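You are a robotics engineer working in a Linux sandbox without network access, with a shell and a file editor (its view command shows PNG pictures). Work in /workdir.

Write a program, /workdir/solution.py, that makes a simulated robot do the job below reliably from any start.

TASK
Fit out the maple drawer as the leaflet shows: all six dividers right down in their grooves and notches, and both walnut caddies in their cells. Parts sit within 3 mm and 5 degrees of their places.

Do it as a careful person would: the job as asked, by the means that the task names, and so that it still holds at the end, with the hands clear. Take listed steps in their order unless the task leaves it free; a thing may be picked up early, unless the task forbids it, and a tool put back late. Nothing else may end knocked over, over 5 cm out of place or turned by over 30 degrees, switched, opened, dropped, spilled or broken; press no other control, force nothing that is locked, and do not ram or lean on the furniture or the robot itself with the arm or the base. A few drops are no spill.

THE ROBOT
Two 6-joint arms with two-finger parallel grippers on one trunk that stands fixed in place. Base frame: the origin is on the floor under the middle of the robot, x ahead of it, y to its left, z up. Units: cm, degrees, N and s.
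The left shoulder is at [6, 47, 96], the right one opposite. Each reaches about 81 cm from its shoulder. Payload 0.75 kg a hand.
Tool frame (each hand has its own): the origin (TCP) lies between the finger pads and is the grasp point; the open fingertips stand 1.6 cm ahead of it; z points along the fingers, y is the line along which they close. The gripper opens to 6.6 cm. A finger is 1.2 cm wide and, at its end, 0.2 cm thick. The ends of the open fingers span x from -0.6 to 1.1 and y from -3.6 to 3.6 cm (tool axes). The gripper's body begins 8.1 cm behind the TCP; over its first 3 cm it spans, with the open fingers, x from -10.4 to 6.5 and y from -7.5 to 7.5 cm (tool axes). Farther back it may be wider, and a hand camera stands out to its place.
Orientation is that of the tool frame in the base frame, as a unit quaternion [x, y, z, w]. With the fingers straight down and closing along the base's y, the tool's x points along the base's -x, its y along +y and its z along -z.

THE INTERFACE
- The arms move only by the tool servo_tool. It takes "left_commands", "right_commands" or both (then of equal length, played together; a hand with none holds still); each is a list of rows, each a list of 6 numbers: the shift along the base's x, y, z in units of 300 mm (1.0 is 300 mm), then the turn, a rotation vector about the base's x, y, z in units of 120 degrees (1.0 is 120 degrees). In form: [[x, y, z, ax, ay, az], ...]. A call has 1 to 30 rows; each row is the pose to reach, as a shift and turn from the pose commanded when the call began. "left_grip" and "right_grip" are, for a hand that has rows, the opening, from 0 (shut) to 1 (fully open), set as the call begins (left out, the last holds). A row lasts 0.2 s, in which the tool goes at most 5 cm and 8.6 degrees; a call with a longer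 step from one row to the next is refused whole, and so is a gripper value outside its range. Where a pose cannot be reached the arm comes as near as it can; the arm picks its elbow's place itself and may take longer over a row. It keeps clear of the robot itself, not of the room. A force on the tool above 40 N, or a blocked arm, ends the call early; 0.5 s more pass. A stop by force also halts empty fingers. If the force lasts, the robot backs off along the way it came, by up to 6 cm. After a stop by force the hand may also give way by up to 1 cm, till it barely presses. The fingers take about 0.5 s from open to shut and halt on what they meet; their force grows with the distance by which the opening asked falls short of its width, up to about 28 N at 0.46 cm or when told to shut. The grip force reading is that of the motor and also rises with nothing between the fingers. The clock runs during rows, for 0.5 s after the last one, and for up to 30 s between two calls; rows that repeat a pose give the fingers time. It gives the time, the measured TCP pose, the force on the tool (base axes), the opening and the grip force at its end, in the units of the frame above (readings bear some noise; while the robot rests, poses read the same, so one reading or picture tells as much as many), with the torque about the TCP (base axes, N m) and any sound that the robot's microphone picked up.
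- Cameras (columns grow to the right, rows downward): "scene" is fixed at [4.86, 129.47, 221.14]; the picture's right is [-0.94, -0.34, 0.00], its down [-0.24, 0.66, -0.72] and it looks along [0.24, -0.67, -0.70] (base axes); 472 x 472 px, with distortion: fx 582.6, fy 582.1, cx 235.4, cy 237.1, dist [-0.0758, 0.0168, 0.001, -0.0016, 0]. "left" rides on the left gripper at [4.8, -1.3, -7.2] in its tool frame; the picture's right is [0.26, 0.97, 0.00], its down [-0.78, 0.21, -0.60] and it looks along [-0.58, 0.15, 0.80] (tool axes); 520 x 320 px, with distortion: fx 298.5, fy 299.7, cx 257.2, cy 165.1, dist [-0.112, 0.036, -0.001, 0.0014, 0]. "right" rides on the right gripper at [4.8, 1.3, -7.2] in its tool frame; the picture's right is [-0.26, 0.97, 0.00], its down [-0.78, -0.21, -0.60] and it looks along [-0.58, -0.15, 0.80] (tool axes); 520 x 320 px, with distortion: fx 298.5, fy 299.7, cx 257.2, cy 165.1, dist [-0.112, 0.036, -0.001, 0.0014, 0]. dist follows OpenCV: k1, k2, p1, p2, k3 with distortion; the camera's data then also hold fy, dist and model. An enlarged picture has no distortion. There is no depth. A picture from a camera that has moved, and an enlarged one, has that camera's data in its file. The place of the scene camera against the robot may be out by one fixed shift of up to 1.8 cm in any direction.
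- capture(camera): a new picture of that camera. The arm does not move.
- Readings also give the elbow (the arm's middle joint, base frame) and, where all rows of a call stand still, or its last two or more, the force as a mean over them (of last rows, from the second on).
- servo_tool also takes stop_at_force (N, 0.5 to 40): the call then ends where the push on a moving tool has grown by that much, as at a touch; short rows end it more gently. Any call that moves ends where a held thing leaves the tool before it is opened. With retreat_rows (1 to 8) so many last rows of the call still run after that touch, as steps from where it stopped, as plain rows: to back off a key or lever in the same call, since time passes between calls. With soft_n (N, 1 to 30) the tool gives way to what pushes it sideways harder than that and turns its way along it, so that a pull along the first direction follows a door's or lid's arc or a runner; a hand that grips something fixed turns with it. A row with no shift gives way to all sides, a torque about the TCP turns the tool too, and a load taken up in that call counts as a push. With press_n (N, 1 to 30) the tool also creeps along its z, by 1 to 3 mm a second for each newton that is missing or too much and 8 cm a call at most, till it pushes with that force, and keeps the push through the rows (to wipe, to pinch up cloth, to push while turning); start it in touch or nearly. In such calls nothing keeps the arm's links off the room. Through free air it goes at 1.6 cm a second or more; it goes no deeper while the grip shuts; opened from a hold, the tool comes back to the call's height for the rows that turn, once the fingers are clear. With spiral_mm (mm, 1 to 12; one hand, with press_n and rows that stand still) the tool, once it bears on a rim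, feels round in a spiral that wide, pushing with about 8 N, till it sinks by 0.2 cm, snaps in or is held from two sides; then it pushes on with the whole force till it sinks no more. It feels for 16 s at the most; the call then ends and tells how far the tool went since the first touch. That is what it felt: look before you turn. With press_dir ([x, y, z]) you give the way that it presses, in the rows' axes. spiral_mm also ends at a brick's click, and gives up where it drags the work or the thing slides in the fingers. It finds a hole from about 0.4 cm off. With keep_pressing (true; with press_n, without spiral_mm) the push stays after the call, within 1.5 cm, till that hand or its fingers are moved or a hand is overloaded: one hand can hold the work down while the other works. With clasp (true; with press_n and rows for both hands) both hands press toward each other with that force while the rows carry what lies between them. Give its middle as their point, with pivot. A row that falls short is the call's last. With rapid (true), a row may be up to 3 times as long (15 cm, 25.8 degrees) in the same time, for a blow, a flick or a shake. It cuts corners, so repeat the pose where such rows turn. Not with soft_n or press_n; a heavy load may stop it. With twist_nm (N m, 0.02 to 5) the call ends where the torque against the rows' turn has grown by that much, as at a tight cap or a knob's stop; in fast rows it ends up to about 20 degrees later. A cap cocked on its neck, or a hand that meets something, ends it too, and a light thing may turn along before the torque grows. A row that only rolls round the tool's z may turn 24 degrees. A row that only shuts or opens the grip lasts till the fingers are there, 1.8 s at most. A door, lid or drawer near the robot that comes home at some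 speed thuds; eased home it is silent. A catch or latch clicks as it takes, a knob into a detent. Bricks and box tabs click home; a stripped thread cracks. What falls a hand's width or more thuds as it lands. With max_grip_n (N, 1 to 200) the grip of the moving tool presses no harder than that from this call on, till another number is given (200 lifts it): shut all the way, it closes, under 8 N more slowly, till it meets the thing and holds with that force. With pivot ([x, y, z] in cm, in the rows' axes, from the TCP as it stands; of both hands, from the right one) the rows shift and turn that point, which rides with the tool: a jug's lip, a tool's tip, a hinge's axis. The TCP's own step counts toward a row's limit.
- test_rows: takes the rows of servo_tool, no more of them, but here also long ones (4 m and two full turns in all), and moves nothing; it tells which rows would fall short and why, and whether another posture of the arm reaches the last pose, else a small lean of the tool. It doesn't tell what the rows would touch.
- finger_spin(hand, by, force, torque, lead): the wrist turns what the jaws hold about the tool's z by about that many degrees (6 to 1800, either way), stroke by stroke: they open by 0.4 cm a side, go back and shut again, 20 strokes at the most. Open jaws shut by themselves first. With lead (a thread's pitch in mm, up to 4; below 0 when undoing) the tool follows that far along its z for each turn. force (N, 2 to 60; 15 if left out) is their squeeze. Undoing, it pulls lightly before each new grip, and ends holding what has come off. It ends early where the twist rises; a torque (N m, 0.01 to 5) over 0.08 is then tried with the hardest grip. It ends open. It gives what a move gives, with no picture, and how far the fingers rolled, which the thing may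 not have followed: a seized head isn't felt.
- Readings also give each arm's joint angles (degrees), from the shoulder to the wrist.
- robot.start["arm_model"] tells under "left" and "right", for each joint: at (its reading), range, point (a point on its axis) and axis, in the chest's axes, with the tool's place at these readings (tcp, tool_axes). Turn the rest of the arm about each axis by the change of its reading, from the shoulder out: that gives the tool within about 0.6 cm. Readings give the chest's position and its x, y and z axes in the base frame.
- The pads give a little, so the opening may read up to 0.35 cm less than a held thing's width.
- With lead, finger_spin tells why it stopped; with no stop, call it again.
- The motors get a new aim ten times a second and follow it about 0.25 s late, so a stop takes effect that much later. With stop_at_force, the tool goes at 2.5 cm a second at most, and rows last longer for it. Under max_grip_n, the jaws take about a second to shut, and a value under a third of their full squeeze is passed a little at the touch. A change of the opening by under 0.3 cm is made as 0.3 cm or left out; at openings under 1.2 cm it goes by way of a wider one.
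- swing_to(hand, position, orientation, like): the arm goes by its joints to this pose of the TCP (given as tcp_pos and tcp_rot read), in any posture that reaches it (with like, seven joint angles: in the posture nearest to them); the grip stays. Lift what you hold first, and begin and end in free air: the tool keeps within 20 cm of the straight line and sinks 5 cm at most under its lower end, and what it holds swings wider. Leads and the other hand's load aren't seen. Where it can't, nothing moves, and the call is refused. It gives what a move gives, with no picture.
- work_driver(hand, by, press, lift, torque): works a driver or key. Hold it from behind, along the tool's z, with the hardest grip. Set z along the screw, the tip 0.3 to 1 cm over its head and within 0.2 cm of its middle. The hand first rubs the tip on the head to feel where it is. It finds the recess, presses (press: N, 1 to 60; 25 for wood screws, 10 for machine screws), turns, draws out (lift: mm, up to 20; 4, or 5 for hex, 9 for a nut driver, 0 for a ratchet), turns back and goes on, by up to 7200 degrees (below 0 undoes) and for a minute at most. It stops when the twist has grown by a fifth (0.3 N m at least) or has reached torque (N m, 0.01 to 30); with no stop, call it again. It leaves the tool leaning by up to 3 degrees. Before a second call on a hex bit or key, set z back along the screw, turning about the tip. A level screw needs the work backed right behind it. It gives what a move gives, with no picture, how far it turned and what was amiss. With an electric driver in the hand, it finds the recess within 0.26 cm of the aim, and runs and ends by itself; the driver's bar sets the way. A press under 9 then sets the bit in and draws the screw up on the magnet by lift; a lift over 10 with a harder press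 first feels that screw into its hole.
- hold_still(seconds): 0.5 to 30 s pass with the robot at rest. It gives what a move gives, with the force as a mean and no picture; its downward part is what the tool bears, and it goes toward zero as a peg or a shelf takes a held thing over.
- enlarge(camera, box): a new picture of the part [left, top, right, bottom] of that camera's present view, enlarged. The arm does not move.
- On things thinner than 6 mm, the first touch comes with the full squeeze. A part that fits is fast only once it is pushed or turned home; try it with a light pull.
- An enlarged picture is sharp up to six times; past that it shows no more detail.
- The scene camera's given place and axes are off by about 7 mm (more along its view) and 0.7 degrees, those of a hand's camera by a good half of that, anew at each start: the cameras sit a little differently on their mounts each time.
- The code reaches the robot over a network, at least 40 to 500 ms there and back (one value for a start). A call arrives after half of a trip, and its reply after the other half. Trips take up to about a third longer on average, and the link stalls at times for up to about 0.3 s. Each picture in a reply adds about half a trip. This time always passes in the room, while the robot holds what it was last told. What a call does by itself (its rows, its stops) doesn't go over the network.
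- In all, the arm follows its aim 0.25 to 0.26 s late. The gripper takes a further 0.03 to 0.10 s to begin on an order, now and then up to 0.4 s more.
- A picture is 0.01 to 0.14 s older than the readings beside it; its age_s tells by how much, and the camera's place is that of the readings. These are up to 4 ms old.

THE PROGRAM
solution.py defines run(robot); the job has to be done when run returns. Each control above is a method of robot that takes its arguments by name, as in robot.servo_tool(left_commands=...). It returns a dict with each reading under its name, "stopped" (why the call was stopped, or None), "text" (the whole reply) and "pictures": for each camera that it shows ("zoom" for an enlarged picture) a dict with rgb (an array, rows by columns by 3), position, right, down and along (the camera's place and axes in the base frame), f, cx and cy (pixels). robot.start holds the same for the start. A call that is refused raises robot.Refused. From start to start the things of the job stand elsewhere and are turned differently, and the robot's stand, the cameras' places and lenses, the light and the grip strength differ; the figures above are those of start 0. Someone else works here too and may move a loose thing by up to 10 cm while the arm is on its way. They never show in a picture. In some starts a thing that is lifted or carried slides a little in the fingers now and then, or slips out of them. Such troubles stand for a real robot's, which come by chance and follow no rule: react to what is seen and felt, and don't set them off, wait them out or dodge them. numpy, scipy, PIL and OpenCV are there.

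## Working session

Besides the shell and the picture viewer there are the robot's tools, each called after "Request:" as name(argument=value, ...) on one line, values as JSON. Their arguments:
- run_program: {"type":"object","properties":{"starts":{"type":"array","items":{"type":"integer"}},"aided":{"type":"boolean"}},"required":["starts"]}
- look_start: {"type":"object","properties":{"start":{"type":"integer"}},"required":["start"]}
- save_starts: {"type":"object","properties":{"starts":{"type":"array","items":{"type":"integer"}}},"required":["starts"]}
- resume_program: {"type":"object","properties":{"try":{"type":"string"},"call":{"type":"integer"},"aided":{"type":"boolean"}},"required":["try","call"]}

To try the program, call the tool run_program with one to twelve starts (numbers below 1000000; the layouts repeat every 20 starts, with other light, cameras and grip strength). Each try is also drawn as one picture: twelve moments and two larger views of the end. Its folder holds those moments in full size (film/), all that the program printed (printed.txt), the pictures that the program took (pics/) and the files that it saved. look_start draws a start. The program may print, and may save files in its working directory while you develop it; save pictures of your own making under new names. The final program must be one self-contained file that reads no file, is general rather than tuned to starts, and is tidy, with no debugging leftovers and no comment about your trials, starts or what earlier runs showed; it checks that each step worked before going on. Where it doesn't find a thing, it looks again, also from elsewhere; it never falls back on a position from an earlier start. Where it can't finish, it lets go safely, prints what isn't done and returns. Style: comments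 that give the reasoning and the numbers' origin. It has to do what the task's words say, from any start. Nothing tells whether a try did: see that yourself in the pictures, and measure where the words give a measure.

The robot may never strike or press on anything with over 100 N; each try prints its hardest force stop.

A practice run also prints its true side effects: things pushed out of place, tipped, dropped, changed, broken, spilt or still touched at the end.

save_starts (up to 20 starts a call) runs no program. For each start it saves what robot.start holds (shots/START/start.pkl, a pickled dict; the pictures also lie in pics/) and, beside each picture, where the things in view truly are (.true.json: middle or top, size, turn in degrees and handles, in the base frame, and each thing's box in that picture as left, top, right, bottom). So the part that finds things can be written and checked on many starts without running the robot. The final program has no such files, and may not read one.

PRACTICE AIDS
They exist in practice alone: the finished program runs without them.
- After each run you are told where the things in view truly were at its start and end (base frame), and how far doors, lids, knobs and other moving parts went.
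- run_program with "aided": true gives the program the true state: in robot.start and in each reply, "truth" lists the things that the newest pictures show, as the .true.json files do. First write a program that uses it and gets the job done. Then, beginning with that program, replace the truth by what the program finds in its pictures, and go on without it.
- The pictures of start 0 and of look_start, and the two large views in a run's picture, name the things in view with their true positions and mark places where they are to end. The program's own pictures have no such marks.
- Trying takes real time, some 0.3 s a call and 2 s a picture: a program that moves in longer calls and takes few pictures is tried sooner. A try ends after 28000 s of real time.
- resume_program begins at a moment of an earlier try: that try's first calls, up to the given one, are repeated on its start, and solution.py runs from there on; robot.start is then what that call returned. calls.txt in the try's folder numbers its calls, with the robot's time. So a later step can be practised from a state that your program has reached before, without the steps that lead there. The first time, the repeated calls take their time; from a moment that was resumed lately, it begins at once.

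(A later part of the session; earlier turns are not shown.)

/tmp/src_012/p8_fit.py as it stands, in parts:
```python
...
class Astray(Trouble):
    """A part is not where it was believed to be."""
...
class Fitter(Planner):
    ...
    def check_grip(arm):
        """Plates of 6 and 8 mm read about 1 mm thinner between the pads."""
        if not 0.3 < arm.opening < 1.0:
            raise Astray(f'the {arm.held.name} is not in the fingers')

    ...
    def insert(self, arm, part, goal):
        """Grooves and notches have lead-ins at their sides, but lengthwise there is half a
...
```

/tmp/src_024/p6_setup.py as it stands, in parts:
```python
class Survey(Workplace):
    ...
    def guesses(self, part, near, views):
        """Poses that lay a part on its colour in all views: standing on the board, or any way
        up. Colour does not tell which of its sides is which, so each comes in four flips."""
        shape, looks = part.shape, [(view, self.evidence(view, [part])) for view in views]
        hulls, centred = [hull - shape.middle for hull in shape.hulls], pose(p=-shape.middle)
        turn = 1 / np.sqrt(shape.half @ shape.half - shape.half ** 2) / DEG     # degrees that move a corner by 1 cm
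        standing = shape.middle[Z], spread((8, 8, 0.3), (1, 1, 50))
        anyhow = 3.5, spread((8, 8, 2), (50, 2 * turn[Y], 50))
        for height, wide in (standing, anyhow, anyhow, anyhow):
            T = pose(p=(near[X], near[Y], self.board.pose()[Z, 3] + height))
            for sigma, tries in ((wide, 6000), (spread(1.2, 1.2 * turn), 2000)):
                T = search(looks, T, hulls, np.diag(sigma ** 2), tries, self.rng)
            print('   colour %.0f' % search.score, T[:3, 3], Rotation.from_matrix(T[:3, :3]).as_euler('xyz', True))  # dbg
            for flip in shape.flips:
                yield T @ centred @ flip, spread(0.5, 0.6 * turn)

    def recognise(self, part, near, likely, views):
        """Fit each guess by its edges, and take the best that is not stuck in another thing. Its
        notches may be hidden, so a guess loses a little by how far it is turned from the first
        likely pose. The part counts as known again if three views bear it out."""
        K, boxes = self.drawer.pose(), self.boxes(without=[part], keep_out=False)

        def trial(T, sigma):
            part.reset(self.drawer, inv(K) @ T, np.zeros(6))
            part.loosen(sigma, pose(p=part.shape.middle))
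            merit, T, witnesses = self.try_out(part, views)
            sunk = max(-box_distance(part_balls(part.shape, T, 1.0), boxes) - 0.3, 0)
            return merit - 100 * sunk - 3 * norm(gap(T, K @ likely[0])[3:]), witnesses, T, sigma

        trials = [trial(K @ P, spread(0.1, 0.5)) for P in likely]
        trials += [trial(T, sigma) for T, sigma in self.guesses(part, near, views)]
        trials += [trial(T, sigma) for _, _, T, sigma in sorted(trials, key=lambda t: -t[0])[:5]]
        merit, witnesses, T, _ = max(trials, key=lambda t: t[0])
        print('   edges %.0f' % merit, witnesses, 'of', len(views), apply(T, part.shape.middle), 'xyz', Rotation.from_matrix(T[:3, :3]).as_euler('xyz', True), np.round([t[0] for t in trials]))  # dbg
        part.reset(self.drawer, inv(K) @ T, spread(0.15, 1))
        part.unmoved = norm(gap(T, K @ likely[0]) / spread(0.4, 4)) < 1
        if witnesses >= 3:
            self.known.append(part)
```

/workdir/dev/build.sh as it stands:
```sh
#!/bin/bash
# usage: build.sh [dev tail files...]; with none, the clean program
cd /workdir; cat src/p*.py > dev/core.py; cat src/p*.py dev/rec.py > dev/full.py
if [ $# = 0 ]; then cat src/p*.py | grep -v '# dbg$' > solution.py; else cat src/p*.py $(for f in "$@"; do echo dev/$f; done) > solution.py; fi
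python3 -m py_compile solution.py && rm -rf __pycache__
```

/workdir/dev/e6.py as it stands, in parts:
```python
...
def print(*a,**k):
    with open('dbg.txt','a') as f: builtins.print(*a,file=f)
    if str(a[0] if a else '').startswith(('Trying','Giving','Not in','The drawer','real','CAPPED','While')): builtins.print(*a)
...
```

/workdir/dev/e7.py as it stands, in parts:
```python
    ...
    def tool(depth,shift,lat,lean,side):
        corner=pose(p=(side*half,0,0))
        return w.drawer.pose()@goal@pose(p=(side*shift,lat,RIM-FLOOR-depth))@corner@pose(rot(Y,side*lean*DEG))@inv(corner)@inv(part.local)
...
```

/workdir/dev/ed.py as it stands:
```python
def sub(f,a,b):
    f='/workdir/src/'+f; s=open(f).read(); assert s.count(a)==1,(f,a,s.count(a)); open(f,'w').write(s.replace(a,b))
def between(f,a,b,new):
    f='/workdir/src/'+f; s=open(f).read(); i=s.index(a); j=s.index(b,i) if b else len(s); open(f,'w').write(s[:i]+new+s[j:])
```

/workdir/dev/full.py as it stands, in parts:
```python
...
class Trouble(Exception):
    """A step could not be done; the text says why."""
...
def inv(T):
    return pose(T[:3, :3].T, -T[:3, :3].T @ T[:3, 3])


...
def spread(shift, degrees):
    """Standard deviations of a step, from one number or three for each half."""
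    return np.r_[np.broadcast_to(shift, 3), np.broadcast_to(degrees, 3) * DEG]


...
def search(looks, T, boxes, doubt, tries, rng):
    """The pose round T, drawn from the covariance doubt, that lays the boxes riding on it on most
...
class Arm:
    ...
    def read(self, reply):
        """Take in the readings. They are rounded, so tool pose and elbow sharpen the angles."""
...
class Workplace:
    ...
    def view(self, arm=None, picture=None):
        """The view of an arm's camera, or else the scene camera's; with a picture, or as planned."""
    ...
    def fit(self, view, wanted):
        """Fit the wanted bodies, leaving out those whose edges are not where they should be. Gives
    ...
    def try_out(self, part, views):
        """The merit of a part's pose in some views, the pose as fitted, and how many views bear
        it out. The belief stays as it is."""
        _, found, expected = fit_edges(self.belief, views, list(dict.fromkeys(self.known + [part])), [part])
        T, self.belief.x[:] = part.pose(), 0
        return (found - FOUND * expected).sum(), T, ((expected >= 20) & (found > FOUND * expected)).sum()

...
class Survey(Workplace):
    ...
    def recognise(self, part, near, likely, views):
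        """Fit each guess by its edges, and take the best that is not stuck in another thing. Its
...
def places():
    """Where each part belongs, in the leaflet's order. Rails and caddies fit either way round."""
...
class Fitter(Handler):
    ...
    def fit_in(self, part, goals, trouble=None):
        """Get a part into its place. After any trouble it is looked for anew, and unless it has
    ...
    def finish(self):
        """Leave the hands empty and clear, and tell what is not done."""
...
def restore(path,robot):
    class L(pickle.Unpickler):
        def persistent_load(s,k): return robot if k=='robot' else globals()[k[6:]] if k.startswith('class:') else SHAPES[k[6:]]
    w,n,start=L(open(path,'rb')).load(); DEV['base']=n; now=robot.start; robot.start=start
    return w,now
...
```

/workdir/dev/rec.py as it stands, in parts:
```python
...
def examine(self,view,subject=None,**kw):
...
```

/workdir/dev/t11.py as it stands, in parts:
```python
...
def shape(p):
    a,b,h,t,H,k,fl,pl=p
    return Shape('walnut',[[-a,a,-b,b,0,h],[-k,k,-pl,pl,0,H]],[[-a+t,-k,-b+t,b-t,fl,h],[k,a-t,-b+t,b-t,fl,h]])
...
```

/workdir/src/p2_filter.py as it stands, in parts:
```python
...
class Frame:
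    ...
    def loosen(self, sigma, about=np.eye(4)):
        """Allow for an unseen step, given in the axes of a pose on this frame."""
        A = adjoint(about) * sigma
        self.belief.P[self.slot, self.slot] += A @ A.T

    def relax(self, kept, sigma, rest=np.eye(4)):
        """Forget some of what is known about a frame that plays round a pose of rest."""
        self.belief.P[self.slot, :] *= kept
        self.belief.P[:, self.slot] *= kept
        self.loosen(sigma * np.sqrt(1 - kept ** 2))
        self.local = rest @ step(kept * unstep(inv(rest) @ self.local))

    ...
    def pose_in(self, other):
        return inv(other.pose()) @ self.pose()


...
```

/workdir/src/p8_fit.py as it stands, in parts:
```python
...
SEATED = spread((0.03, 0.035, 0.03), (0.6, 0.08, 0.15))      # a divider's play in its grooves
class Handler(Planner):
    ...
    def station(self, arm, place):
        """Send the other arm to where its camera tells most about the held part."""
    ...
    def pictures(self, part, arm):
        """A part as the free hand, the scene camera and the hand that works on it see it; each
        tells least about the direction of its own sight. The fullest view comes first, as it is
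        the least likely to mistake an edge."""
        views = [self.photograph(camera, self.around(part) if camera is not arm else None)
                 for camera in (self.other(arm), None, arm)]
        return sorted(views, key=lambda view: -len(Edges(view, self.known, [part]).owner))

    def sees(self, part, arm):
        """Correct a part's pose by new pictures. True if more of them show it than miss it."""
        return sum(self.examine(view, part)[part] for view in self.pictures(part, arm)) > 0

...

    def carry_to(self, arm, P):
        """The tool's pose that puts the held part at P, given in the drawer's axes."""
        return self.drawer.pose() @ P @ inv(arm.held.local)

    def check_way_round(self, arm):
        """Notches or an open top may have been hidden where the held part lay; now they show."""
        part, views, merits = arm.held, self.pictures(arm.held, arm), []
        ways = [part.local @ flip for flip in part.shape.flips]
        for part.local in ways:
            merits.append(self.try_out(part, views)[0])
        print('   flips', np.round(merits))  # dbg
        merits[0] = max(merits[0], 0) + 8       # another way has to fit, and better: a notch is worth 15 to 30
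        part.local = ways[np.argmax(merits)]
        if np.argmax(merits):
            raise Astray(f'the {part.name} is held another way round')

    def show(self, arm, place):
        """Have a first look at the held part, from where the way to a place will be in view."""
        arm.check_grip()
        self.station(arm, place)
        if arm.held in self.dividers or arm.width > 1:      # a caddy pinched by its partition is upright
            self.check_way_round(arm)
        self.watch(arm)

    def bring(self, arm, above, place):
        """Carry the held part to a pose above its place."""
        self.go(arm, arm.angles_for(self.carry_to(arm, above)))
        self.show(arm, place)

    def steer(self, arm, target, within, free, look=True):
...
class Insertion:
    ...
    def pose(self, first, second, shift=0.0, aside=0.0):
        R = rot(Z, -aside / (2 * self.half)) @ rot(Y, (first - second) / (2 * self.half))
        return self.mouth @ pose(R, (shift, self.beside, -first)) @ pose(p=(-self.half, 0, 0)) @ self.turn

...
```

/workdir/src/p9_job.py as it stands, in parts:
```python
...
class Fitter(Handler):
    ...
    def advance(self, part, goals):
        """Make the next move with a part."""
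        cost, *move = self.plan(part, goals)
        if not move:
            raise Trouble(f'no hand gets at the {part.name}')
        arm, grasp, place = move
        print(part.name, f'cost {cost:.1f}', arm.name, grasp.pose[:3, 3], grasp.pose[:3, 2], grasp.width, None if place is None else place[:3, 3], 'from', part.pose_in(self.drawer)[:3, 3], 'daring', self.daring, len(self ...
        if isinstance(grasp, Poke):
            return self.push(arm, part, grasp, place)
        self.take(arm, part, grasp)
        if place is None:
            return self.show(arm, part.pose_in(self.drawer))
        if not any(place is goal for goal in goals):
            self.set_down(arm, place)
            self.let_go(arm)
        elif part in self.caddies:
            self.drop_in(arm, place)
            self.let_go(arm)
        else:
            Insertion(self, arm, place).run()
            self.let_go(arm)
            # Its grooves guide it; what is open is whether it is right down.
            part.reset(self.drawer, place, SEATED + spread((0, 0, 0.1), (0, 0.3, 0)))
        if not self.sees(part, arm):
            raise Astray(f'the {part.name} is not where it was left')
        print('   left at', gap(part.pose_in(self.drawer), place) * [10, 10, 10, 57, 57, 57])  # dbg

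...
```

View /tmp/m58.png

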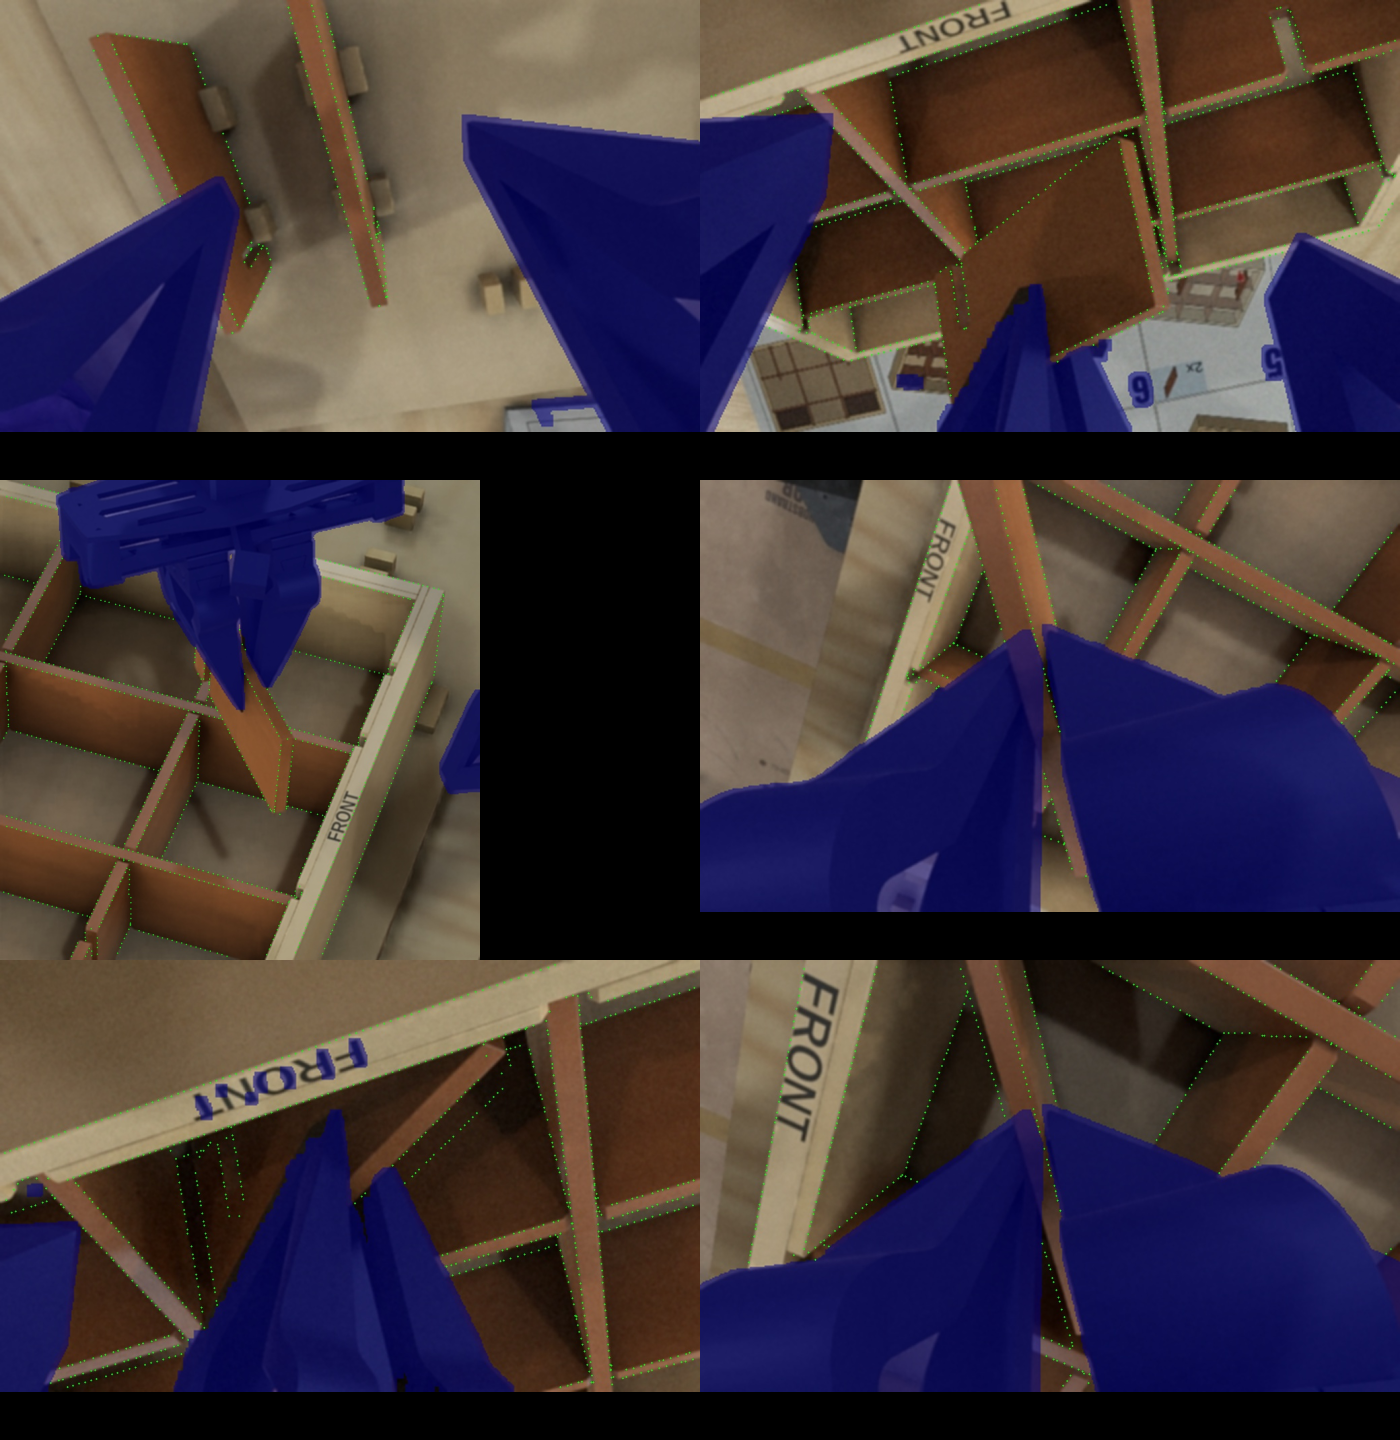

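```bash
cd /workdir; python3 - <<'EOF'
import re,glob,numpy as np
n=0; ev=[]; low=[]
for f in sorted(glob.glob('/workdir/runs/02[034]_*/dbg.txt')):
    last=None; name=''; looks=[]
    for l in open(f):
        m=re.match(r'(.*) cost \S+ (left|right) \[(.*?)\] \[(.*?)\] (\S+)',l)
        if m:
            name=m[1]; p=np.array(m[3].split(),float); z=np.array(m[4].split(),float); last=np.array([np.degrees(np.arctan2(z[0],-z[2])),p[0],p[2]]) if float(m[5])<1 and abs(z[1])<.01 else None; first=True; looks=[]
        if l.startswith('  look'): looks.append(l)
        m=re.search(r'lean (\S+) \[(.*?)\]',l)
        if m and l[0]=='@':
            g=np.r_[float(m[1]),np.array(m[2].split(),float)]; n+=1
            if last is not None and (abs(g-last)>[4,.35,.35] if first else abs(g-last)>[3,.2,.2]).any(): ev.append((f[14:26],name,'first' if first else '',(g-last).round(2),l[:24]))
            last=g; first=False
            if len(looks)>3 and not first: low.append((f[14:26],name,len(looks)))
            looks=[]
print(n,len(ev))
for e in ev: print(*e)
EOF
```

```text
2443 37
020_start40/ cross divider first [ 8.4  -0.28 -0.17] @   -5.5-16.5 -1.7  0.0 
020_start40/ cross divider first [-0.    0.12  1.47] @   -5.5-16.5 -1.7  0.0 
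020_start44/ short divider first [-0.6   0.07  0.66] @   -5.5 -5.5 -1.7  0.0 
020_start44/ caddy  [-3.8  -0.04 -0.07] @@ h  54.0 miss [ 4.5 -0
020_start46/ four-notch divider first [-0.26 -0.29  1.87] @   -5.5-16.5 -1.7  0.0 
020_start51/ short divider first [ 0.46  0.38 -0.06] @   -5.5 -5.5 -1.7  0.0 
020_start56/ two-notch divider first [0.46 0.17 0.69] @   -5.5-16.5 -1.7  0.0 
020_start56/ four-notch divider first [-0.1   0.07  0.64] @   -5.5-16.5 -1.7  0.0 
020_start56/ caddy first [3.2  0.01 0.41] @@ h  63.5 miss [-1.6 -0
020_start67/ short divider  [ 3.4  -0.11  0.02] @    5.5  5.5 -1.7  0.0 
020_start77/ cross divider first [-0.96  0.02  0.37] @   -5.5-16.5 -1.7  0.0 
023_start67/ four-notch divider first [-0.   -0.05  0.53] @   -5.5-16.5 -1.7  0.0 
023_start67/ cross divider first [ 0.64 -0.16  1.52] @   -5.5-16.5 -1.7  0.0 
023_start67/ short divider first [-0.7   0.12  0.69] @   -5.5 -5.5 -1.7  0.0 
023_start67/ caddy  [0.   0.   0.22] @@ h  10.0 miss [-1.1  0
023_start81/ two-notch divider  [0.3  0.11 0.2 ] @   17.0 17.0  1.1  0.0 
023_start84/ two-notch divider  [-0.9   0.02  0.59] @    5.5 -5.5 -1.7  0.0 
023_start84/ cross divider first [1.46 0.2  0.54] @   -5.5-16.5 -1.7  0.0 
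023_start84/ short divider first [1.4  0.25 0.7 ] @   -5.5 -5.5 -1.7  0.0 
023_start84/ short divider  [ 3.6  -0.1  -0.03] @    5.5  5.5 -1.7  0.0 
023_start86/ cross divider  [-4.8   0.13  0.04] @   -5.5-16.5 -1.7  0.0 
023_start88/ cross divider first [-0.6  -0.03  1.17] @   -5.5-16.5 -1.7  0.0 
023_start91/ four-notch divider  [-1.7   0.25  0.06] @    6.0  7.0  1.3  0.4 
023_start93/ caddy first [0.34 0.07 0.66] @@ h  63.5 miss [-1.   0
023_start96/ short divider first [ 0.24 -0.05  0.46] @   -5.5 -5.5 -1.7  0.0 
023_start96/ caddy first [-1.    0.15  0.95] @@ h  63.5 miss [-1.6 -0
024_start112 cross divider first [ 4.5  -0.03  0.11] @   -5.5-16.5 -1.7  0.0 
024_start113 cross divider first [-0.79  0.13  0.46] @   -5.5-16.5 -1.7  0.0 
024_start113 caddy  [3.2  0.01 0.08] @@ h  10.0 miss [-2.4 -0
024_start114 two-notch divider first [0.3  0.11 1.99] @   -5.5-16.5 -1.7  0.0 
024_start115 caddy first [-1.56  0.42  0.18] @@ h  63.5 miss [ 2.4 -2
024_start116 caddy first [-0.44  0.05  1.49] @@ h  58.0 miss [-2.6  3
024_start118 two-notch divider  [1.2  0.24 0.14] @    5.5 -5.5 -1.7  0.0 
024_start121 caddy first [0.04 0.22 0.79] @@ h  63.5 miss [-1.1 -1
024_start131 two-notch divider first [-0.32 -0.01  0.83] @   -5.5-16.5 -1.7  0.0 
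024_start58/ short divider  [ 2.   -0.22  0.16] @@ h   8.0 miss [ 0.6 -0
024_start58/ short divider  [-2.1   0.08 -0.21] @@ h  -1.0 miss [4.8 0.4
```

```bash
cd /workdir/dev; cat > /tmp/e6.py <<'EOF'
import sys; sys.path.insert(0,'/workdir/dev')
from ed import *
between('p8_fit.py',"    def sees(self, part, arm):","    def carry_to(",'''    def sees(self, part, views):
        """Correct a part's pose by some views. True if more of them show it than miss it."""
        return sum(self.examine(view, part)[part] for view in views) > 0

    def refit(self, part, views, others):
        """Take another of these poses in the fingers if it fits, and clearly better; True if so.
        A notch, for one, is worth a merit of 15 to 30."""
        ways, merits = [part.local] + others, []
        for part.local in ways:
            merits.append(self.try_out(part, views)[0])
        print('   refit', np.round(merits), *(['CHANGED'] if max(merits) > max(merits[0], 0) + 8 else []))  # dbg
        merits[0] = max(merits[0], 0) + 8
        part.local = ways[np.argmax(merits)]
        return np.argmax(merits) > 0

    def follow_slide(self, arm):
        """New views of the held part. It may have slid down between the pads, and then the edges
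        of a plate would be taken for each other, so some such slides are tried."""
        part, down = arm.held, -arm.tool.pose()[Z, :3] * [1, 0, 1]
        views = self.pictures(part, arm)
        self.refit(part, views, [pose(p=slide * down) @ part.local for slide in (0.5, 1.0, 1.6)])
        return views

    def watch(self, arm):
        """Measure the held part against the drawer. It turns easily in the fingers, the arm bends
        under a push, and what is fitted has play. Gives the part's pose in the drawer's axes."""
        part = arm.held
        arm.hand.loosen(0.5 * arm.WANDER)
        for divider in self.dividers:
            if divider.seat is not None:
                divider.relax(0.8, SEATED, divider.seat)
        for slip in (1, 5, 12, 12):
            arm.check_grip()
            if slip > 5:
                self.station(arm, part.pose_in(self.drawer))
            part.loosen(slip * spread((0.1, 0.005, 0.1), (0.05, 1.2, 0.05)), inv(part.local))
            if self.sees(part, self.follow_slide(arm)):
                return part.pose_in(self.drawer)
        raise Trouble(f'the {part.name} is not seen in the fingers')

''')
between('p8_fit.py',"    def check_way_round(self, arm):","    def bring(",'''    def show(self, arm, place):
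        """Have a first look at the held part, from where the way to a place will be in view.
        Notches or an open top may have been hidden where it lay; now they show."""
        part = arm.held
        arm.check_grip()
        self.station(arm, place)
        if part in self.dividers or arm.width > 1:      # a caddy pinched by its partition is upright
            views = self.follow_slide(arm)
            if self.refit(part, views, [part.local @ flip for flip in part.shape.flips[1:]]):
                raise Astray(f'the {part.name} is held another way round')
        self.watch(arm)

''')
sub('p9_job.py',"        if not self.sees(part, arm):","        if not self.sees(part, self.pictures(part, arm)):")
sub('p6_setup.py',"            for sigma, tries in ((wide, 6000), (spread(1.2, 1.2 * turn), 2000)):","            for sigma, tries in ((wide, 6000), (np.minimum(wide, spread(1.2, 1.2 * turn)), 2000)):")
sub('p6_setup.py',"        if witnesses >= 3:","        if witnesses >= 3 and merit > 20:")
sub('p6_setup.py',"The part counts as known again if three views bear it out.","The part counts as known again if three views bear it out; each of them\n        adds a merit of 10 to 30 to a right fit.")
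EOF
python3 /tmp/e6.py; cd ..; dev/build.sh rec.py e6.py; ls dev/e*.py; grep -l restore dev/*.py | head -20; cat dev/e7.py; ls dev/t3*.py; grep -l 'rec_' dev/t*.py
```

```text
dev/e1.py
dev/e2.py
dev/e3.py
dev/e4.py
dev/e5.py
dev/e6.py
dev/e7.py
dev/e8.py
dev/e8b.py
dev/e9.py
dev/ed.py
dev/ev.py
dev/ev2.py
dev/ev3.py
dev/ev4.py
dev/ev5.py
dev/ev6.py
dev/full.py
dev/full17.py
dev/full18.py
dev/full19.py
dev/full20.py
dev/full22.py
dev/full23.py
dev/full24.py
dev/rec.py
dev/rp.py
dev/t21.py
dev/t23.py
dev/t24.py
dev/t25.py
dev/t43.py
dev/t44.py
dev/t50.py
def run(robot):
    rec=Recorder(robot)
    try: main(rec)
    finally: rec.save()
def main(robot):
    w=Fitter(robot); w.find_kit()
    for a in w.arms: w.calibrate(a)
    key=sorted(t['centre'][0] for t in robot.start['truth'] if 'caddy' in t['name'])[0]
    depth={39.0:1.0,29.6:1.8,31.5:2.6}[key]; print('DEPTH',depth)
    arm=w.arms[0]; part=w.dividers[1]; goal=places()[1][0]
    G=pose(DOWN,(0,0,5-depth))@pose(p=(-.4,0,0))
    if arm.angles_for(w.drawer.pose()@goal@G) is None or abs(arm.angles_for(w.drawer.pose()@goal@G)[5])>2: goal=places()[1][1]
    w.take(arm,part,G); half=15.65
    def tool(depth,shift,lat,lean,side):
        corner=pose(p=(side*half,0,0))
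        return w.drawer.pose()@goal@pose(p=(side*shift,lat,RIM-FLOOR-depth))@corner@pose(rot(Y,side*lean*DEG))@inv(corner)@inv(part.local)
    def show(tag,side,look=True):
        before=part.pose_in(w.drawer); P=w.watch(arm,part) if look else before
        ends=[apply(inv(goal)@Q,[(side*half,0,0),(-side*half,0,0)]) for Q in (before,P)]
        ends=[np.c_[side*e[:,0]-[half,-half],e[:,1],RIM-FLOOR-e[:,2]]*10 for e in ends]; G=inv(part.local)
        r=[c[2] for c in robot.calls if c[0]=='servo_tool'][-1]; tr=[(t['centre'],t['foot_top_z']) for t in robot.calls[-1][2]['truth'] if 'four' in t['name']]
        print(f'@  {tag:8s}',*ends[0].round(1),'->',*ends[1].round(1),f'lean {np.arctan2(G[0,2],-G[2,2])/DEG:.1f}',(arm.aim-arm.lag(arm.q,0)-arm.q)/DEG,r['left_force'],r['left_wrist_torque'],*tr)
    w.go(arm,arm.angles_for(tool(-2.8,0,0,0,1))); w.station(arm,part,goal); show('high',1)
    for k,lat in enumerate((0,0.15,-0.15,0.22,-0.22,0.1)):
        side=(-1)**k
        arm.line(arm.tool.pose(),tool(-1.5,-.17,lat,2.5,side)); arm.line(tool(-1.5,-.17,lat,2.5,side),tool(-.5,-.17,lat,2.5,side)); show(f'hov {lat}',side)
        arm.line(tool(-.5,-.17,lat,2.5,side),tool(.6,-.17,lat,2.5,side),free=False); show('in',side)
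        arm.line(arm.tool.pose(),raised(arm.tool.pose(),1.8))
    for side in (1,):
        T=tool(-.5,.3,1.2,3,side); arm.line(arm.tool.pose(),raised(T,1)); arm.line(raised(T,1),T); show('rim',side)
        for k in range(7):
            arm.line(raised(T,-.25*k),raised(T,-.25*(k+1)),free=False); show('press',side)
    print(arm.lags/DEG)
dev/t3.py
dev/t30.py
dev/t31.py
dev/t32.py
dev/t33.py
dev/t34.py
dev/t35.py
dev/t36.py
dev/t37.py
dev/t38.py
dev/t39.py
```

```bash
cd /workdir/dev; cat > trec.py <<'EOF'
import sys,glob,builtins,re
from full import *
import full
OUT=[]
full.print=lambda *a,**k:OUT.append(a)
class R: start=None; calls=[]
files=[f for f in sorted(glob.glob('../runs/02[34]_*/rec_*.pkl')) if not ('023_start58' in f and int(re.findall(r'\d+',f)[-1])>4) and not ('117' in f and int(re.findall(r'\d+',f)[-1])>23) and not ('024_start52' in f and int(re.findall(r'\d+',f)[-1])>7)]
for f in files[int(sys.argv[1])::2]:
    (w,part,near,likely,views,tr),_=restore(f,R()); n=re.findall(r'\d+',f)[-1]
    for b in w.parts: b.stuck=[]
    L=open(f.rsplit('/',1)[0]+'/dbg.txt').read().splitlines(); i=[k for k,l in enumerate(L) if f' rec {n} drawer' in l][0]
    OUT.clear(); w.recognise(part,near,likely,views); e=OUT[-1]
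    builtins.print(f[8:],part.name[:5],'| new',*e[:7],'| old',L[i-1][9:].split('] [')[0],'|',L[i][8:45],flush=True)
EOF
(python3 trec.py 0 > /tmp/r0.txt & python3 trec.py 1 > /tmp/r1.txt; wait) 2>&1 | tail -5; cat /tmp/r0.txt /tmp/r1.txt | sort | python3 -c "
import sys,re
n=0
for l in sys.stdin:
    n+=1
    a=re.search(r'new +edges (\S+) (\d)',l); b=re.search(r'old (\S+) (\d)',l)
    if abs(float(a[1])-float(b[1]))>8 or (a[2]>='3')!=(b[2]>='3'): print(l.rstrip()[:250])
print(n)"
```

```text
Still running in the background as job /tmp/bash_jobs.1000/ff62a2db9637 (pid 4320).
```

```bash
cat /tmp/bash_jobs.1000/ff62a2db9637/stdout /tmp/bash_jobs.1000/ff62a2db9637/stderr; grep 'start120/rec_[47]' /tmp/r?.txt
```

```text
023_start84/rec_4.pkl caddy | new    edges 67 4 of 4 [50.97 35.09 77.46] xyz [ 0.6  -0.36 31.22] | old -25 2 of 4 [50.47 34.6  77.73] xyz [-22.06  81.77   8.12 |  [50.7, 34.8, 78.0] 121.0 0 [75.2, 80
024_start117/rec_16.pkl cross | new    edges -40 0 of 5 [101.89  -8.64  80.1 ] xyz [160.53  -2.69  59.34] | old -30 0 of 5 [98.49 -8.41 83.19] xyz [-41.62  18.51 -95.58 |  [44.0, -3.6, 78.3] 1.0 0 [75.8, 80.8
024_start117/rec_18.pkl cross | new    edges -38 0 of 6 [91.07 43.17 76.59] xyz [-0.6  -3.35 38.76] | old -50 0 of 6 [100.25   8.95  87.64] xyz [166.81 -10.34 -61.73 |  [44.0, -3.6, 78.3] 1.0 0 [75.8, 80.8
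024_start117/rec_19.pkl cross | new    edges -36 0 of 6 [ 42.18 -16.55  78.39] xyz [-3.25 -3.57 85.19] | old -10 0 of 6 [ 44.5  -16.36  81.8 ] xyz [-82.69   6.62  94.14 |  [41.5, -14.5, 77.7] 0.0 0 [75.2, 80.
024_start120/rec_4.pkl caddy | new    edges 81 4 of 4 [62.15 35.5  77.42] xyz [-0.29 -0.23  4.24] | old -4 4 of 4 [62.05 35.54 77.18] xyz [-179.82   -0.64 -175.   |  [62.0, 35.3, 78.0] -86.0 0 [75.2, 80
136
/tmp/r0.txt:024_start120/rec_7.pkl short | new    edges 17 3 of 4 [ 52.05 -12.27  76.78] xyz [90.21 13.29 89.6 ] | old 17 3 of 4 [ 52.05 -12.27  76.78] xyz [90.21 13.29 89.6  |  [52.3, -11.9, 77.4] 90.0 90 [75.8, 7
/tmp/r1.txt:024_start120/rec_4.pkl caddy | new    edges 81 4 of 4 [62.15 35.5  77.42] xyz [-0.29 -0.23  4.24] | old -4 4 of 4 [62.05 35.54 77.18] xyz [-179.82   -0.64 -175.   |  [62.0, 35.3, 78.0] -86.0 0 [75.2, 80
```

```bash
cd /workdir; sed -i 's/merit > 20:/merit > 15:/' src/p6_setup.py; cat dev/e9.py | head -20; grep -n 'restore' dev/e*.py dev/rp.py | head; cat > dev/e10.py <<'EOF'
def _run(rec):
    w,now=restore('/workdir/runs/024_start58/state_4.pkl',rec)
    for b in w.parts: b.stuck=[]
    w.fit_in(w.parts[4],places()[4]); w.finish()
EOF
dev/build.sh rec.py e6.py e10.py; sed -n '318,321p' runs/024_start58/calls.txt
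```

```text
# only the survey, keeping views of the leaflet
def work(self):
    self.find_kit()
    for arm in self.arms: self.calibrate(arm)
    self.locate(*self.caddies)
    for arm in self.arms: self.go(arm,self.home(arm))
    views=[self.photograph().pin(self.drawer)]
    for side in (-1,1):
        view=self.look_at(apply(self.board.pose(),(26,14*side,5)),views); self.examine(view); views.append(view.pin(self.drawer))
    Saver(open('leaf.pkl','wb')).dump(((self,views,[c[2]['truth'] for c in self.robot.calls if c[2].get('truth')]),0,self.robot.start))
Fitter.work=work
Fitter.finish=lambda self:None
Recorder.save=lambda s:None
DEV['save']=False
dev/rp.py:7:    w,_=M.restore(f'../runs/{run}/state_{k}.pkl',R); R.n=M.DEV['base']; full=R.log; R.log=full[:stop]; w.log=full
318 572.9 s enlarge
319 573.0 s enlarge
320 580.0 s servo_tool
321 580.1 s enlarge
```

Request:
resume_program(try="024_start58", call=319, aided=true)

```text
start 58: the program ran to its end; ended at 724 s after 91 calls; force stops 0; side effects: none; picture: runs/025_start58/film.png
truly, at the start (base frame, cm): four-notch divider middle [51.5, 21.0, 77.7], turned 0.0 degrees; long two-notch divider middle [51.5, 26.5, 77.7], turned 0.0 degrees; cross divider middle [51.5, -24.0, 77.7], turned 0.0 degrees; short divider middle [51.5, -35.0, 77.7], turned 0.0 degrees; walnut caddy middle [42.8, 35.7, 78.0], turned 60.0 degrees; cross divider middle [51.5, -29.5, 77.7], turned 0.0 degrees; short divider middle [51.5, -40.5, 77.7], turned 0.0 degrees; walnut caddy middle [60.3, 40.0, 78.0], turned 38.0 degrees; maple drawer middle [51.5, -1.5, 78.4], turned -90.0 degrees; drawer kit board middle [51.5, -1.5, 75.2], turned -90.0 degrees
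truly, at the end (base frame, cm): four-notch divider middle [47.4, -1.5, 78.3], turned -90.0 degrees; long two-notch divider middle [57.6, -1.5, 78.3], turned -90.0 degrees; cross divider middle [51.4, 3.6, 78.3], turned 0.0 degrees; short divider middle [43.9, 8.7, 78.3], turned 0.0 degrees; walnut caddy middle [42.8, 35.7, 78.0], turned 60.0 degrees; cross divider middle [51.5, -6.6, 78.3], turned 0.0 degrees; short divider middle [51.5, -40.5, 77.7], turned 0.0 degrees; walnut caddy middle [60.3, 40.0, 78.0], turned 38.0 degrees
Not in place: short divider, caddy, caddy.
real 318 cpu 27 calls 91
```

```bash
cd /workdir; grep -v '^   colour' runs/025_start58/dbg.txt | cut -c1-170 | head -70
```

```text
short divider cost 10.8 right [0.39 0.   3.9 ] [-0.26  0.   -0.97] 0.6 [-8.2  0.   0.6] from [ -0.03 -33.57  -0.02] daring 0.0 0
  look 1 call 2 right f273 blur 1 dra!:0.29/5 sho:0.79/95 sho:0.80/83 0.1s
  look 2 call 4 right f273 blur 1 sho:0.78/109 sho:0.83/88 0.1s
   opening 0.5 [ 1.45  0.4   0.11  0.23 -0.29 -0.1 ]
   refit [ 58.  57.  29. -45.]
   refit [58. 46. 25. 37.]
   refit [ 60.  60.   3. -43.]
  look 3 call 18 left f541 blur 2 dra:0.80/224 cro:0.84/77 cro:0.84/62 sho:0.74/120 two:0.83/142 fou:0.83/198 0.6s
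  look 4 call 18 scene f2918 blur 0 dra:0.78/271 cro:0.83/127 cro:0.84/128 sho:0.73/83 two:0.84/46 fou:0.85/117 0.2s
  look 5 call 18 right f273 blur 1 dra:0.78/83 cro:0.83/124 cro!:0.77/10 sho:0.63/79 two:0.82/40 fou:0.80/63 0.2s
   refit [-1. 41. 41. -8.] CHANGED
  look 6 call 23 left f838 blur 1 dra:0.72/156 cro:0.86/107 cro:0.85/54 sho:0.79/48 two:0.80/57 fou:0.81/120 0.5s
  look 7 call 23 right f273 blur 1 dra:0.80/102 cro:0.81/66 cro:0.67/16 sho:0.77/69 two!:0.82/1 fou:0.80/62 0.2s
  look 8 call 23 scene f2916 blur 0 dra:0.76/337 cro:0.82/127 cro:0.79/48 sho:0.73/35 two:0.77/24 fou:0.82/120 0.2s
@@ h   8.0 miss [-0.3 -0.2 -7.5] lean -13.9 [0.54 4.63] [43.3, -1.6, 78.3] -50.0 1 [75.8, 80.9]
   refit [ 39.  38. -43. -32.]
  look 9 call 27 left f838 blur 1 dra:0.76/155 cro:0.86/107 cro:0.84/62 sho:0.83/66 two:0.82/62 fou:0.81/132 0.5s
  look 10 call 27 right f273 blur 1 dra:0.81/98 cro:0.81/77 cro:0.81/13 sho:0.68/66 two!:0.86/4 fou:0.81/76 0.2s
  look 11 call 27 scene f2916 blur 0 dra:0.76/341 cro:0.83/128 cro:0.78/58 sho:0.66/39 two:0.84/28 fou:0.82/126 0.2s
@@ h   8.0 miss [ 2.9 -0.3  3. ] lean -14.7 [0.54 4.59] [43.6, -1.5, 79.4] -50.0 1 [76.8, 81.9]
   refit [ 44.   6. -19. -29.]
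  look 12 call 31 left f838 blur 1 dra:0.73/156 cro:0.85/107 cro:0.85/55 sho:0.85/50 two:0.79/59 fou:0.81/122 0.5s
  look 13 call 31 right f273 blur 1 dra:0.80/99 cro:0.83/69 cro:0.65/16 sho:0.78/68 fou:0.81/59 0.2s
  look 14 call 31 scene f2885 blur 0 dra:0.76/335 cro:0.82/129 cro:0.76/50 sho:0.74/35 two:0.77/25 fou:0.81/120 0.2s
@@ h  -1.0 miss [0.7 0.7 1.2] lean -14.4 [0.51 4.61] [43.4, -1.4, 78.3] -50.0 0 [75.8, 80.8]
  look 15 call 38 left f845 blur 1 dra:0.78/156 cro:0.86/107 cro:0.86/77 sho:0.86/103 two:0.80/70 fou:0.83/184 0.8s
  look 16 call 38 right f273 blur 1 dra:0.75/122 cro:0.82/86 cro:0.79/112 sho:0.83/92 two:0.82/35 fou:0.80/149 0.2s
  look 17 call 38 scene f2885 blur 0 dra:0.76/345 cro:0.84/130 cro:0.83/128 sho:0.84/73 two:0.83/25 fou:0.82/185 0.2s
   left at [ 0.66  0.59  0.24 -0.09  0.14 -0.26]
short divider cost 1.0 left [0.39 0.   4.1 ] [ 0.26  0.   -0.97] 0.6 [-7.6 10.2  0.6] from [-8.13  0.06  0.62] daring 0.0 38
  look 18 call 42 left f273 blur 1 dra:0.77/154 cro:0.81/65 cro:0.83/91 sho:0.81/60 two:0.86/67 fou:0.83/138 0.3s
   opening 0.5 [ 0.46  0.71 -1.42  0.19 -0.06 -0.09]
   refit [ 91.  19. -32. -62.]
   refit [91. 39. 38. 48.]
   refit [ 93.  25. -43. -64.]
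  look 19 call 56 right f807 blur 3 dra:0.72/139 cro:0.83/18 sho:0.77/193 cad!:0.73/10 fou:0.81/92 0.3s
  look 20 call 56 scene f2885 blur 0 dra:0.76/314 cro:0.83/65 cro:0.78/64 sho:0.78/113 two:0.83/62 fou:0.77/46 0.2s
  look 21 call 56 left f273 blur 1 dra:0.70/68 cro:0.73/44 cro:0.79/44 sho:0.69/42 cad!:0.69/7 two:0.85/35 fou:0.82/111 0.1s
   refit [ 91.  92. -24. -58.]
  look 22 call 60 right f774 blur 1 dra:0.73/135 cro:0.84/56 sho:0.83/149 cad!:0.81/5 fou:0.84/56 0.3s
  look 23 call 60 scene f2890 blur 0 dra:0.72/318 cro:0.83/73 cro:0.79/32 sho:0.80/105 two:0.86/49 fou:0.82/35 0.2s
  look 24 call 60 left f273 blur 1 dra:0.74/90 cro:0.79/40 cro:0.83/22 sho:0.80/35 two:0.72/21 fou:0.79/79 0.1s
@   -5.5 -5.5 -1.7  0.0 | s -0.0 y -1.2 -1.9 d -2.7 -2.4 -> s  0.4 y -1.3 -1.9 d -2.5 -2.2 lean 15.0 [0.25 3.96] [43.8, 8.9, 84.3] 0.0 0 [81.8, 86.8]
   refit [ 95.  95. -24. -53.]
  look 25 call 64 right f760 blur 1 dra:0.73/135 cro:0.84/56 sho:0.83/155 cad!:0.71/6 fou:0.82/62 0.4s
  look 26 call 64 scene f2888 blur 0 dra:0.74/323 cro:0.84/59 cro:0.79/34 sho:0.84/102 two:0.83/56 fou:0.80/37 0.2s
  look 27 call 64 left f273 blur 1 dra:0.72/84 cro:0.77/43 cro:0.81/31 sho:0.79/38 two:0.77/27 fou:0.80/90 0.2s
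@   -5.5 -5.5 -1.7  0.0 | s -3.0 y  1.1  1.7 d -6.1 -6.7 -> s -3.0 y  1.3  1.7 d -6.0 -6.5 lean 15.0 [0.26 3.95] [44.1, 8.6, 84.7] 0.0 1 [82.1, 87.2]
   refit [ 88.  89. -28. -56.]
  look 28 call 68 right f813 blur 1 dra:0.71/132 cro:0.82/72 sho:0.83/144 fou:0.83/65 0.4s
  look 29 call 68 scene f2916 blur 0 dra:0.73/320 cro:0.83/83 cro:0.82/22 sho:0.83/93 two:0.83/47 fou:0.84/31 0.2s
  look 30 call 68 left f273 blur 1 dra:0.71/103 cro:0.81/38 cro:0.83/21 sho:0.82/36 two:0.67/18 fou:0.79/72 0.2s
@    5.5  5.5 -1.7  0.0 | s -1.2 y -0.5 -0.6 d  5.8  6.0 -> s -1.3 y -0.4 -0.6 d  6.0  5.9 lean 14.9 [0.25 3.95] [44.0, 8.8, 83.5] 0.0 0 [80.9, 86.0]
@    5.5  5.5  0.9  0.0 | s  0.2 y -0.2  0.0 d  5.6  5.3 ->  lean 14.9 [0.25 3.95] 
   refit [ 77.  77. -43. -60.]
  look 31 call 73 right f857 blur 1 dra:0.72/138 cro:0.79/88 sho:0.78/140 fou:0.84/59 0.3s
  look 32 call 73 scene f2885 blur 0 dra:0.70/312 cro:0.82/81 cro:0.81/12 sho:0.83/74 two:0.83/43 fou:0.77/27 0.2s
  look 33 call 73 left f273 blur 1 dra:0.72/106 cro:0.83/42 cro:0.80/31 sho:0.83/41 two:0.78/18 fou:0.75/57 0.1s
@   17.0 17.0  0.5  0.0 | s  0.2 y -0.5 -0.8 d 16.6 16.5 -> s  0.5 y -0.3 -0.7 d 16.8 16.9 lean 14.9 [0.26 3.94] [43.8, 8.8, 82.4] 0.0 0 [79.9, 84.9]
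   refit [ 59.  60. -36. -48.]
  look 34 call 77 right f955 blur 1 dra:0.68/95 cro:0.78/147 sho:0.82/116 fou:0.78/92 0.4s
  look 35 call 77 scene f2885 blur 0 dra:0.70/295 cro:0.81/77 cro!:0.38/2 sho:0.81/41 two:0.81/25 fou:0.78/28 0.2s
  look 36 call 77 left f273 blur 1 dra:0.70/97 cro:0.85/46 cro:0.74/19 sho:0.70/49 two:0.70/36 fou:0.68/47 0.1s
@   43.0 43.0  1.0  0.0 | s  0.4 y -0.4 -0.4 d 42.0 41.6 -> s  0.4 y -0.4 -0.4 d 42.0 41.9 lean 15.0 [0.31 3.93] [43.8, 8.8, 79.9] 0.0 0 [77.3, 82.4]
   refit [ 42.  42. -10. -19.]
  look 37 call 81 right f1010 blur 1 dra:0.56/88 cro:0.75/164 sho:0.74/94 fou:0.80/114 0.4s
  look 38 call 81 scene f2882 blur 0 dra:0.70/283 cro:0.81/82 cro!:0.84/1 sho:0.77/29 two:0.80/22 fou:0.84/32 0.2s
  look 39 call 81 left f273 blur 1 dra:0.71/71 cro:0.84/56 cro!:0.59/11 sho:0.71/46 two:0.77/29 fou:0.67/24 0.1s
@   59.5 59.5  0.0  0.0 | s -0.7 y  0.8  0.8 d 57.7 57.2 -> s -0.6 y  0.7  0.7 d 57.4 57.7 lean 15.4 [0.31 3.94] [43.9, 8.7, 78.3] 0.0 0 [75.8, 80.8]
  look 40 call 88 right f1022 blur 1 dra:0.67/172 cro:0.81/162 sho:0.78/147 fou:0.80/118 0.5s
```

```bash
cd /workdir; dev/build.sh; wc -l solution.py; awk 'length>120{print FILENAME": "FNR": "length}' solution.py; grep -n -i 'drag\|dbg\|trial\|earlier\|start [0-9]\|run [0-9]\|practice\|truth' solution.py; python3 - <<'EOF'
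import ast,re,collections
src=open('/workdir/solution.py').read(); t=ast.parse(src)
words=collections.Counter(re.findall(r'[A-Za-z_]\w*',src))
for n in ast.walk(t):
    if isinstance(n,(ast.FunctionDef,ast.ClassDef)) and words[n.name]<2: print('unused def',n.name)
for n in t.body:
    if isinstance(n,ast.Assign):
        for x in ast.walk(n.targets[0]):
            if isinstance(x,ast.Name) and words[x.id]<2: print('unused const',x.id)
for f in ast.walk(t):
    if isinstance(f,ast.FunctionDef):
        st={x.id for x in ast.walk(f) if isinstance(x,ast.Name) and isinstance(x.ctx,ast.Store)}|{a.arg for a in f.args.args}
        ld={x.id for x in ast.walk(f) if isinstance(x,ast.Name) and isinstance(x.ctx,ast.Load)}
        u=st-ld-{'_','self'}
        if u: print('unused local',f.name,u)
at=collections.Counter((x.attr,type(x.ctx).__name__) for x in ast.walk(t) if isinstance(x,ast.Attribute))
print('attrs never read',[a for a,c in at if c=='Store' and (a,'Load') not in at])
L=src.split('\n')
for i,l in enumerate(L):
    if re.match(r'(class|def|@|# -----)',l) and i>2 and not L[i-1].startswith(('@','#')) and not (L[i-1]=='' and (L[i-2]=='' or L[i-2].startswith('#'))): print('blank',i+1,l)
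    if l=='' and i>2 and L[i-1]=='' and L[i-2]=='': print('3 blanks',i+1)
    if l!=l.rstrip(): print('trail',i+1)
print(repr(src[-60:]))
EOF
sed -n '/^class Belief/,/^class Body/p' solution.py | head -64
```

```text
2029 solution.py
solution.py: 455: 123
solution.py: 1442: 122
solution.py: 1468: 123
233:    """One Kalman filter over all frames: x is a correction on trial, P the covariance."""
248:        """Add the likeliest correction x with A x = change to the one on trial."""
252:        """Keep the correction on trial, which rests on the information H."""
491:    """Put the correction on trial that lays the model's edges on those in the pictures. Gives
1051:        """Put the correction on trial that lays a rigid group of parts on its colour."""
1073:        wanted, belief, trials = self.known[1:], self.belief, []
1083:            trials.append((*self.fit(view, wanted), belief.x.copy()))
1084:        merit, H, votes, belief.x = max(trials, key=lambda trial: trial[0])
1185:    def look_at(self, target, earlier):
1186:        """A steep picture of a place from a free hand, from another side than the earlier views."""
1192:                novelty = min([norm(sight - unit(target - v.T[:3, 3])) for v in earlier] + [0.7])
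1263:        def trial(T, sigma):
1270:        trials = [trial(K @ P, spread(0.1, 0.5)) for P in likely]
1271:        trials += [trial(T, sigma) for T, sigma in self.guesses(part, near, views)]
1272:        trials += [trial(T, sigma) for _, _, T, sigma in sorted(trials, key=lambda t: -t[0])[:5]]
1273:        merit, witnesses, T, _ = max(trials, key=lambda t: t[0])
1808:        self.beside = 0.0       # a trial shift to the side, for when the sight misleads
1984:        """Look at the full drawer from three sides, in case that later work has upset earlier.
unused local advance {'cost'}
attrs never read []
3 blanks 1121
blank 1278 # ---------------------------------------------------------------- planning
"iving up: {trouble}.')\n    finally:\n        fitter.finish()\n"
class Belief:
    """One Kalman filter over all frames: x is a correction on trial, P the covariance."""

    def __init__(self):
        self.frames, self.x, self.P = [], np.zeros(0), np.zeros((0, 0))

    def add(self, frame):
        self.frames.append(frame)
        self.x, self.P = np.pad(self.x, (0, 6)), np.pad(self.P, (0, 6))
        return slice(len(self.x) - 6, len(self.x))

    def solve(self, H, b):
        """The correction that best suits both the belief and the equations H x = b."""
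        return self.P @ np.linalg.solve(np.eye(len(b)) + H @ self.P, b)

    def explain(self, A, change):
        """Add the likeliest correction x with A x = change to the one on trial."""
        self.x += self.P @ A.T @ np.linalg.solve(A @ self.P @ A.T + 1e-9 * np.eye(len(A)), change)

    def accept(self, H):
        """Keep the correction on trial, which rests on the information H."""
        P = np.linalg.solve(np.eye(len(H)) + self.P @ H, self.P)
        self.P = (P + P.T) / 2
        for frame in self.frames:
            frame.settle()
        self.x[:] = 0


class Frame:
    """An uncertain pose that rides on another frame, or on the robot's base."""

    def __init__(self, belief, parent, local, sigma):
        self.belief, self.slot = belief, belief.add(self)
        self.reset(parent, local, sigma)

    def reset(self, parent, local, sigma):
        self.parent, self.local = parent, local
        self.belief.P[self.slot, :] = self.belief.P[:, self.slot] = 0
        self.loosen(sigma)

    def loosen(self, sigma, about=np.eye(4)):
        """Allow for an unseen step, given in the axes of a pose on this frame."""
        A = adjoint(about) * sigma
        self.belief.P[self.slot, self.slot] += A @ A.T

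    def relax(self, kept, sigma, rest=np.eye(4)):
        """Forget some of what is known about a frame that plays round a pose of rest."""
        self.belief.P[self.slot, :] *= kept
        self.belief.P[:, self.slot] *= kept
        self.loosen(sigma * np.sqrt(1 - kept ** 2))
        self.local = rest @ step(kept * unstep(inv(rest) @ self.local))

    def settle(self):
        self.local = self.own_pose()

    def own_pose(self):
        return self.local @ step(self.belief.x[self.slot])

    def own_motion(self):
        return np.eye(6)

    def pose(self):
        return self.parent.pose() @ self.own_pose() if self.parent else self.own_pose()
```

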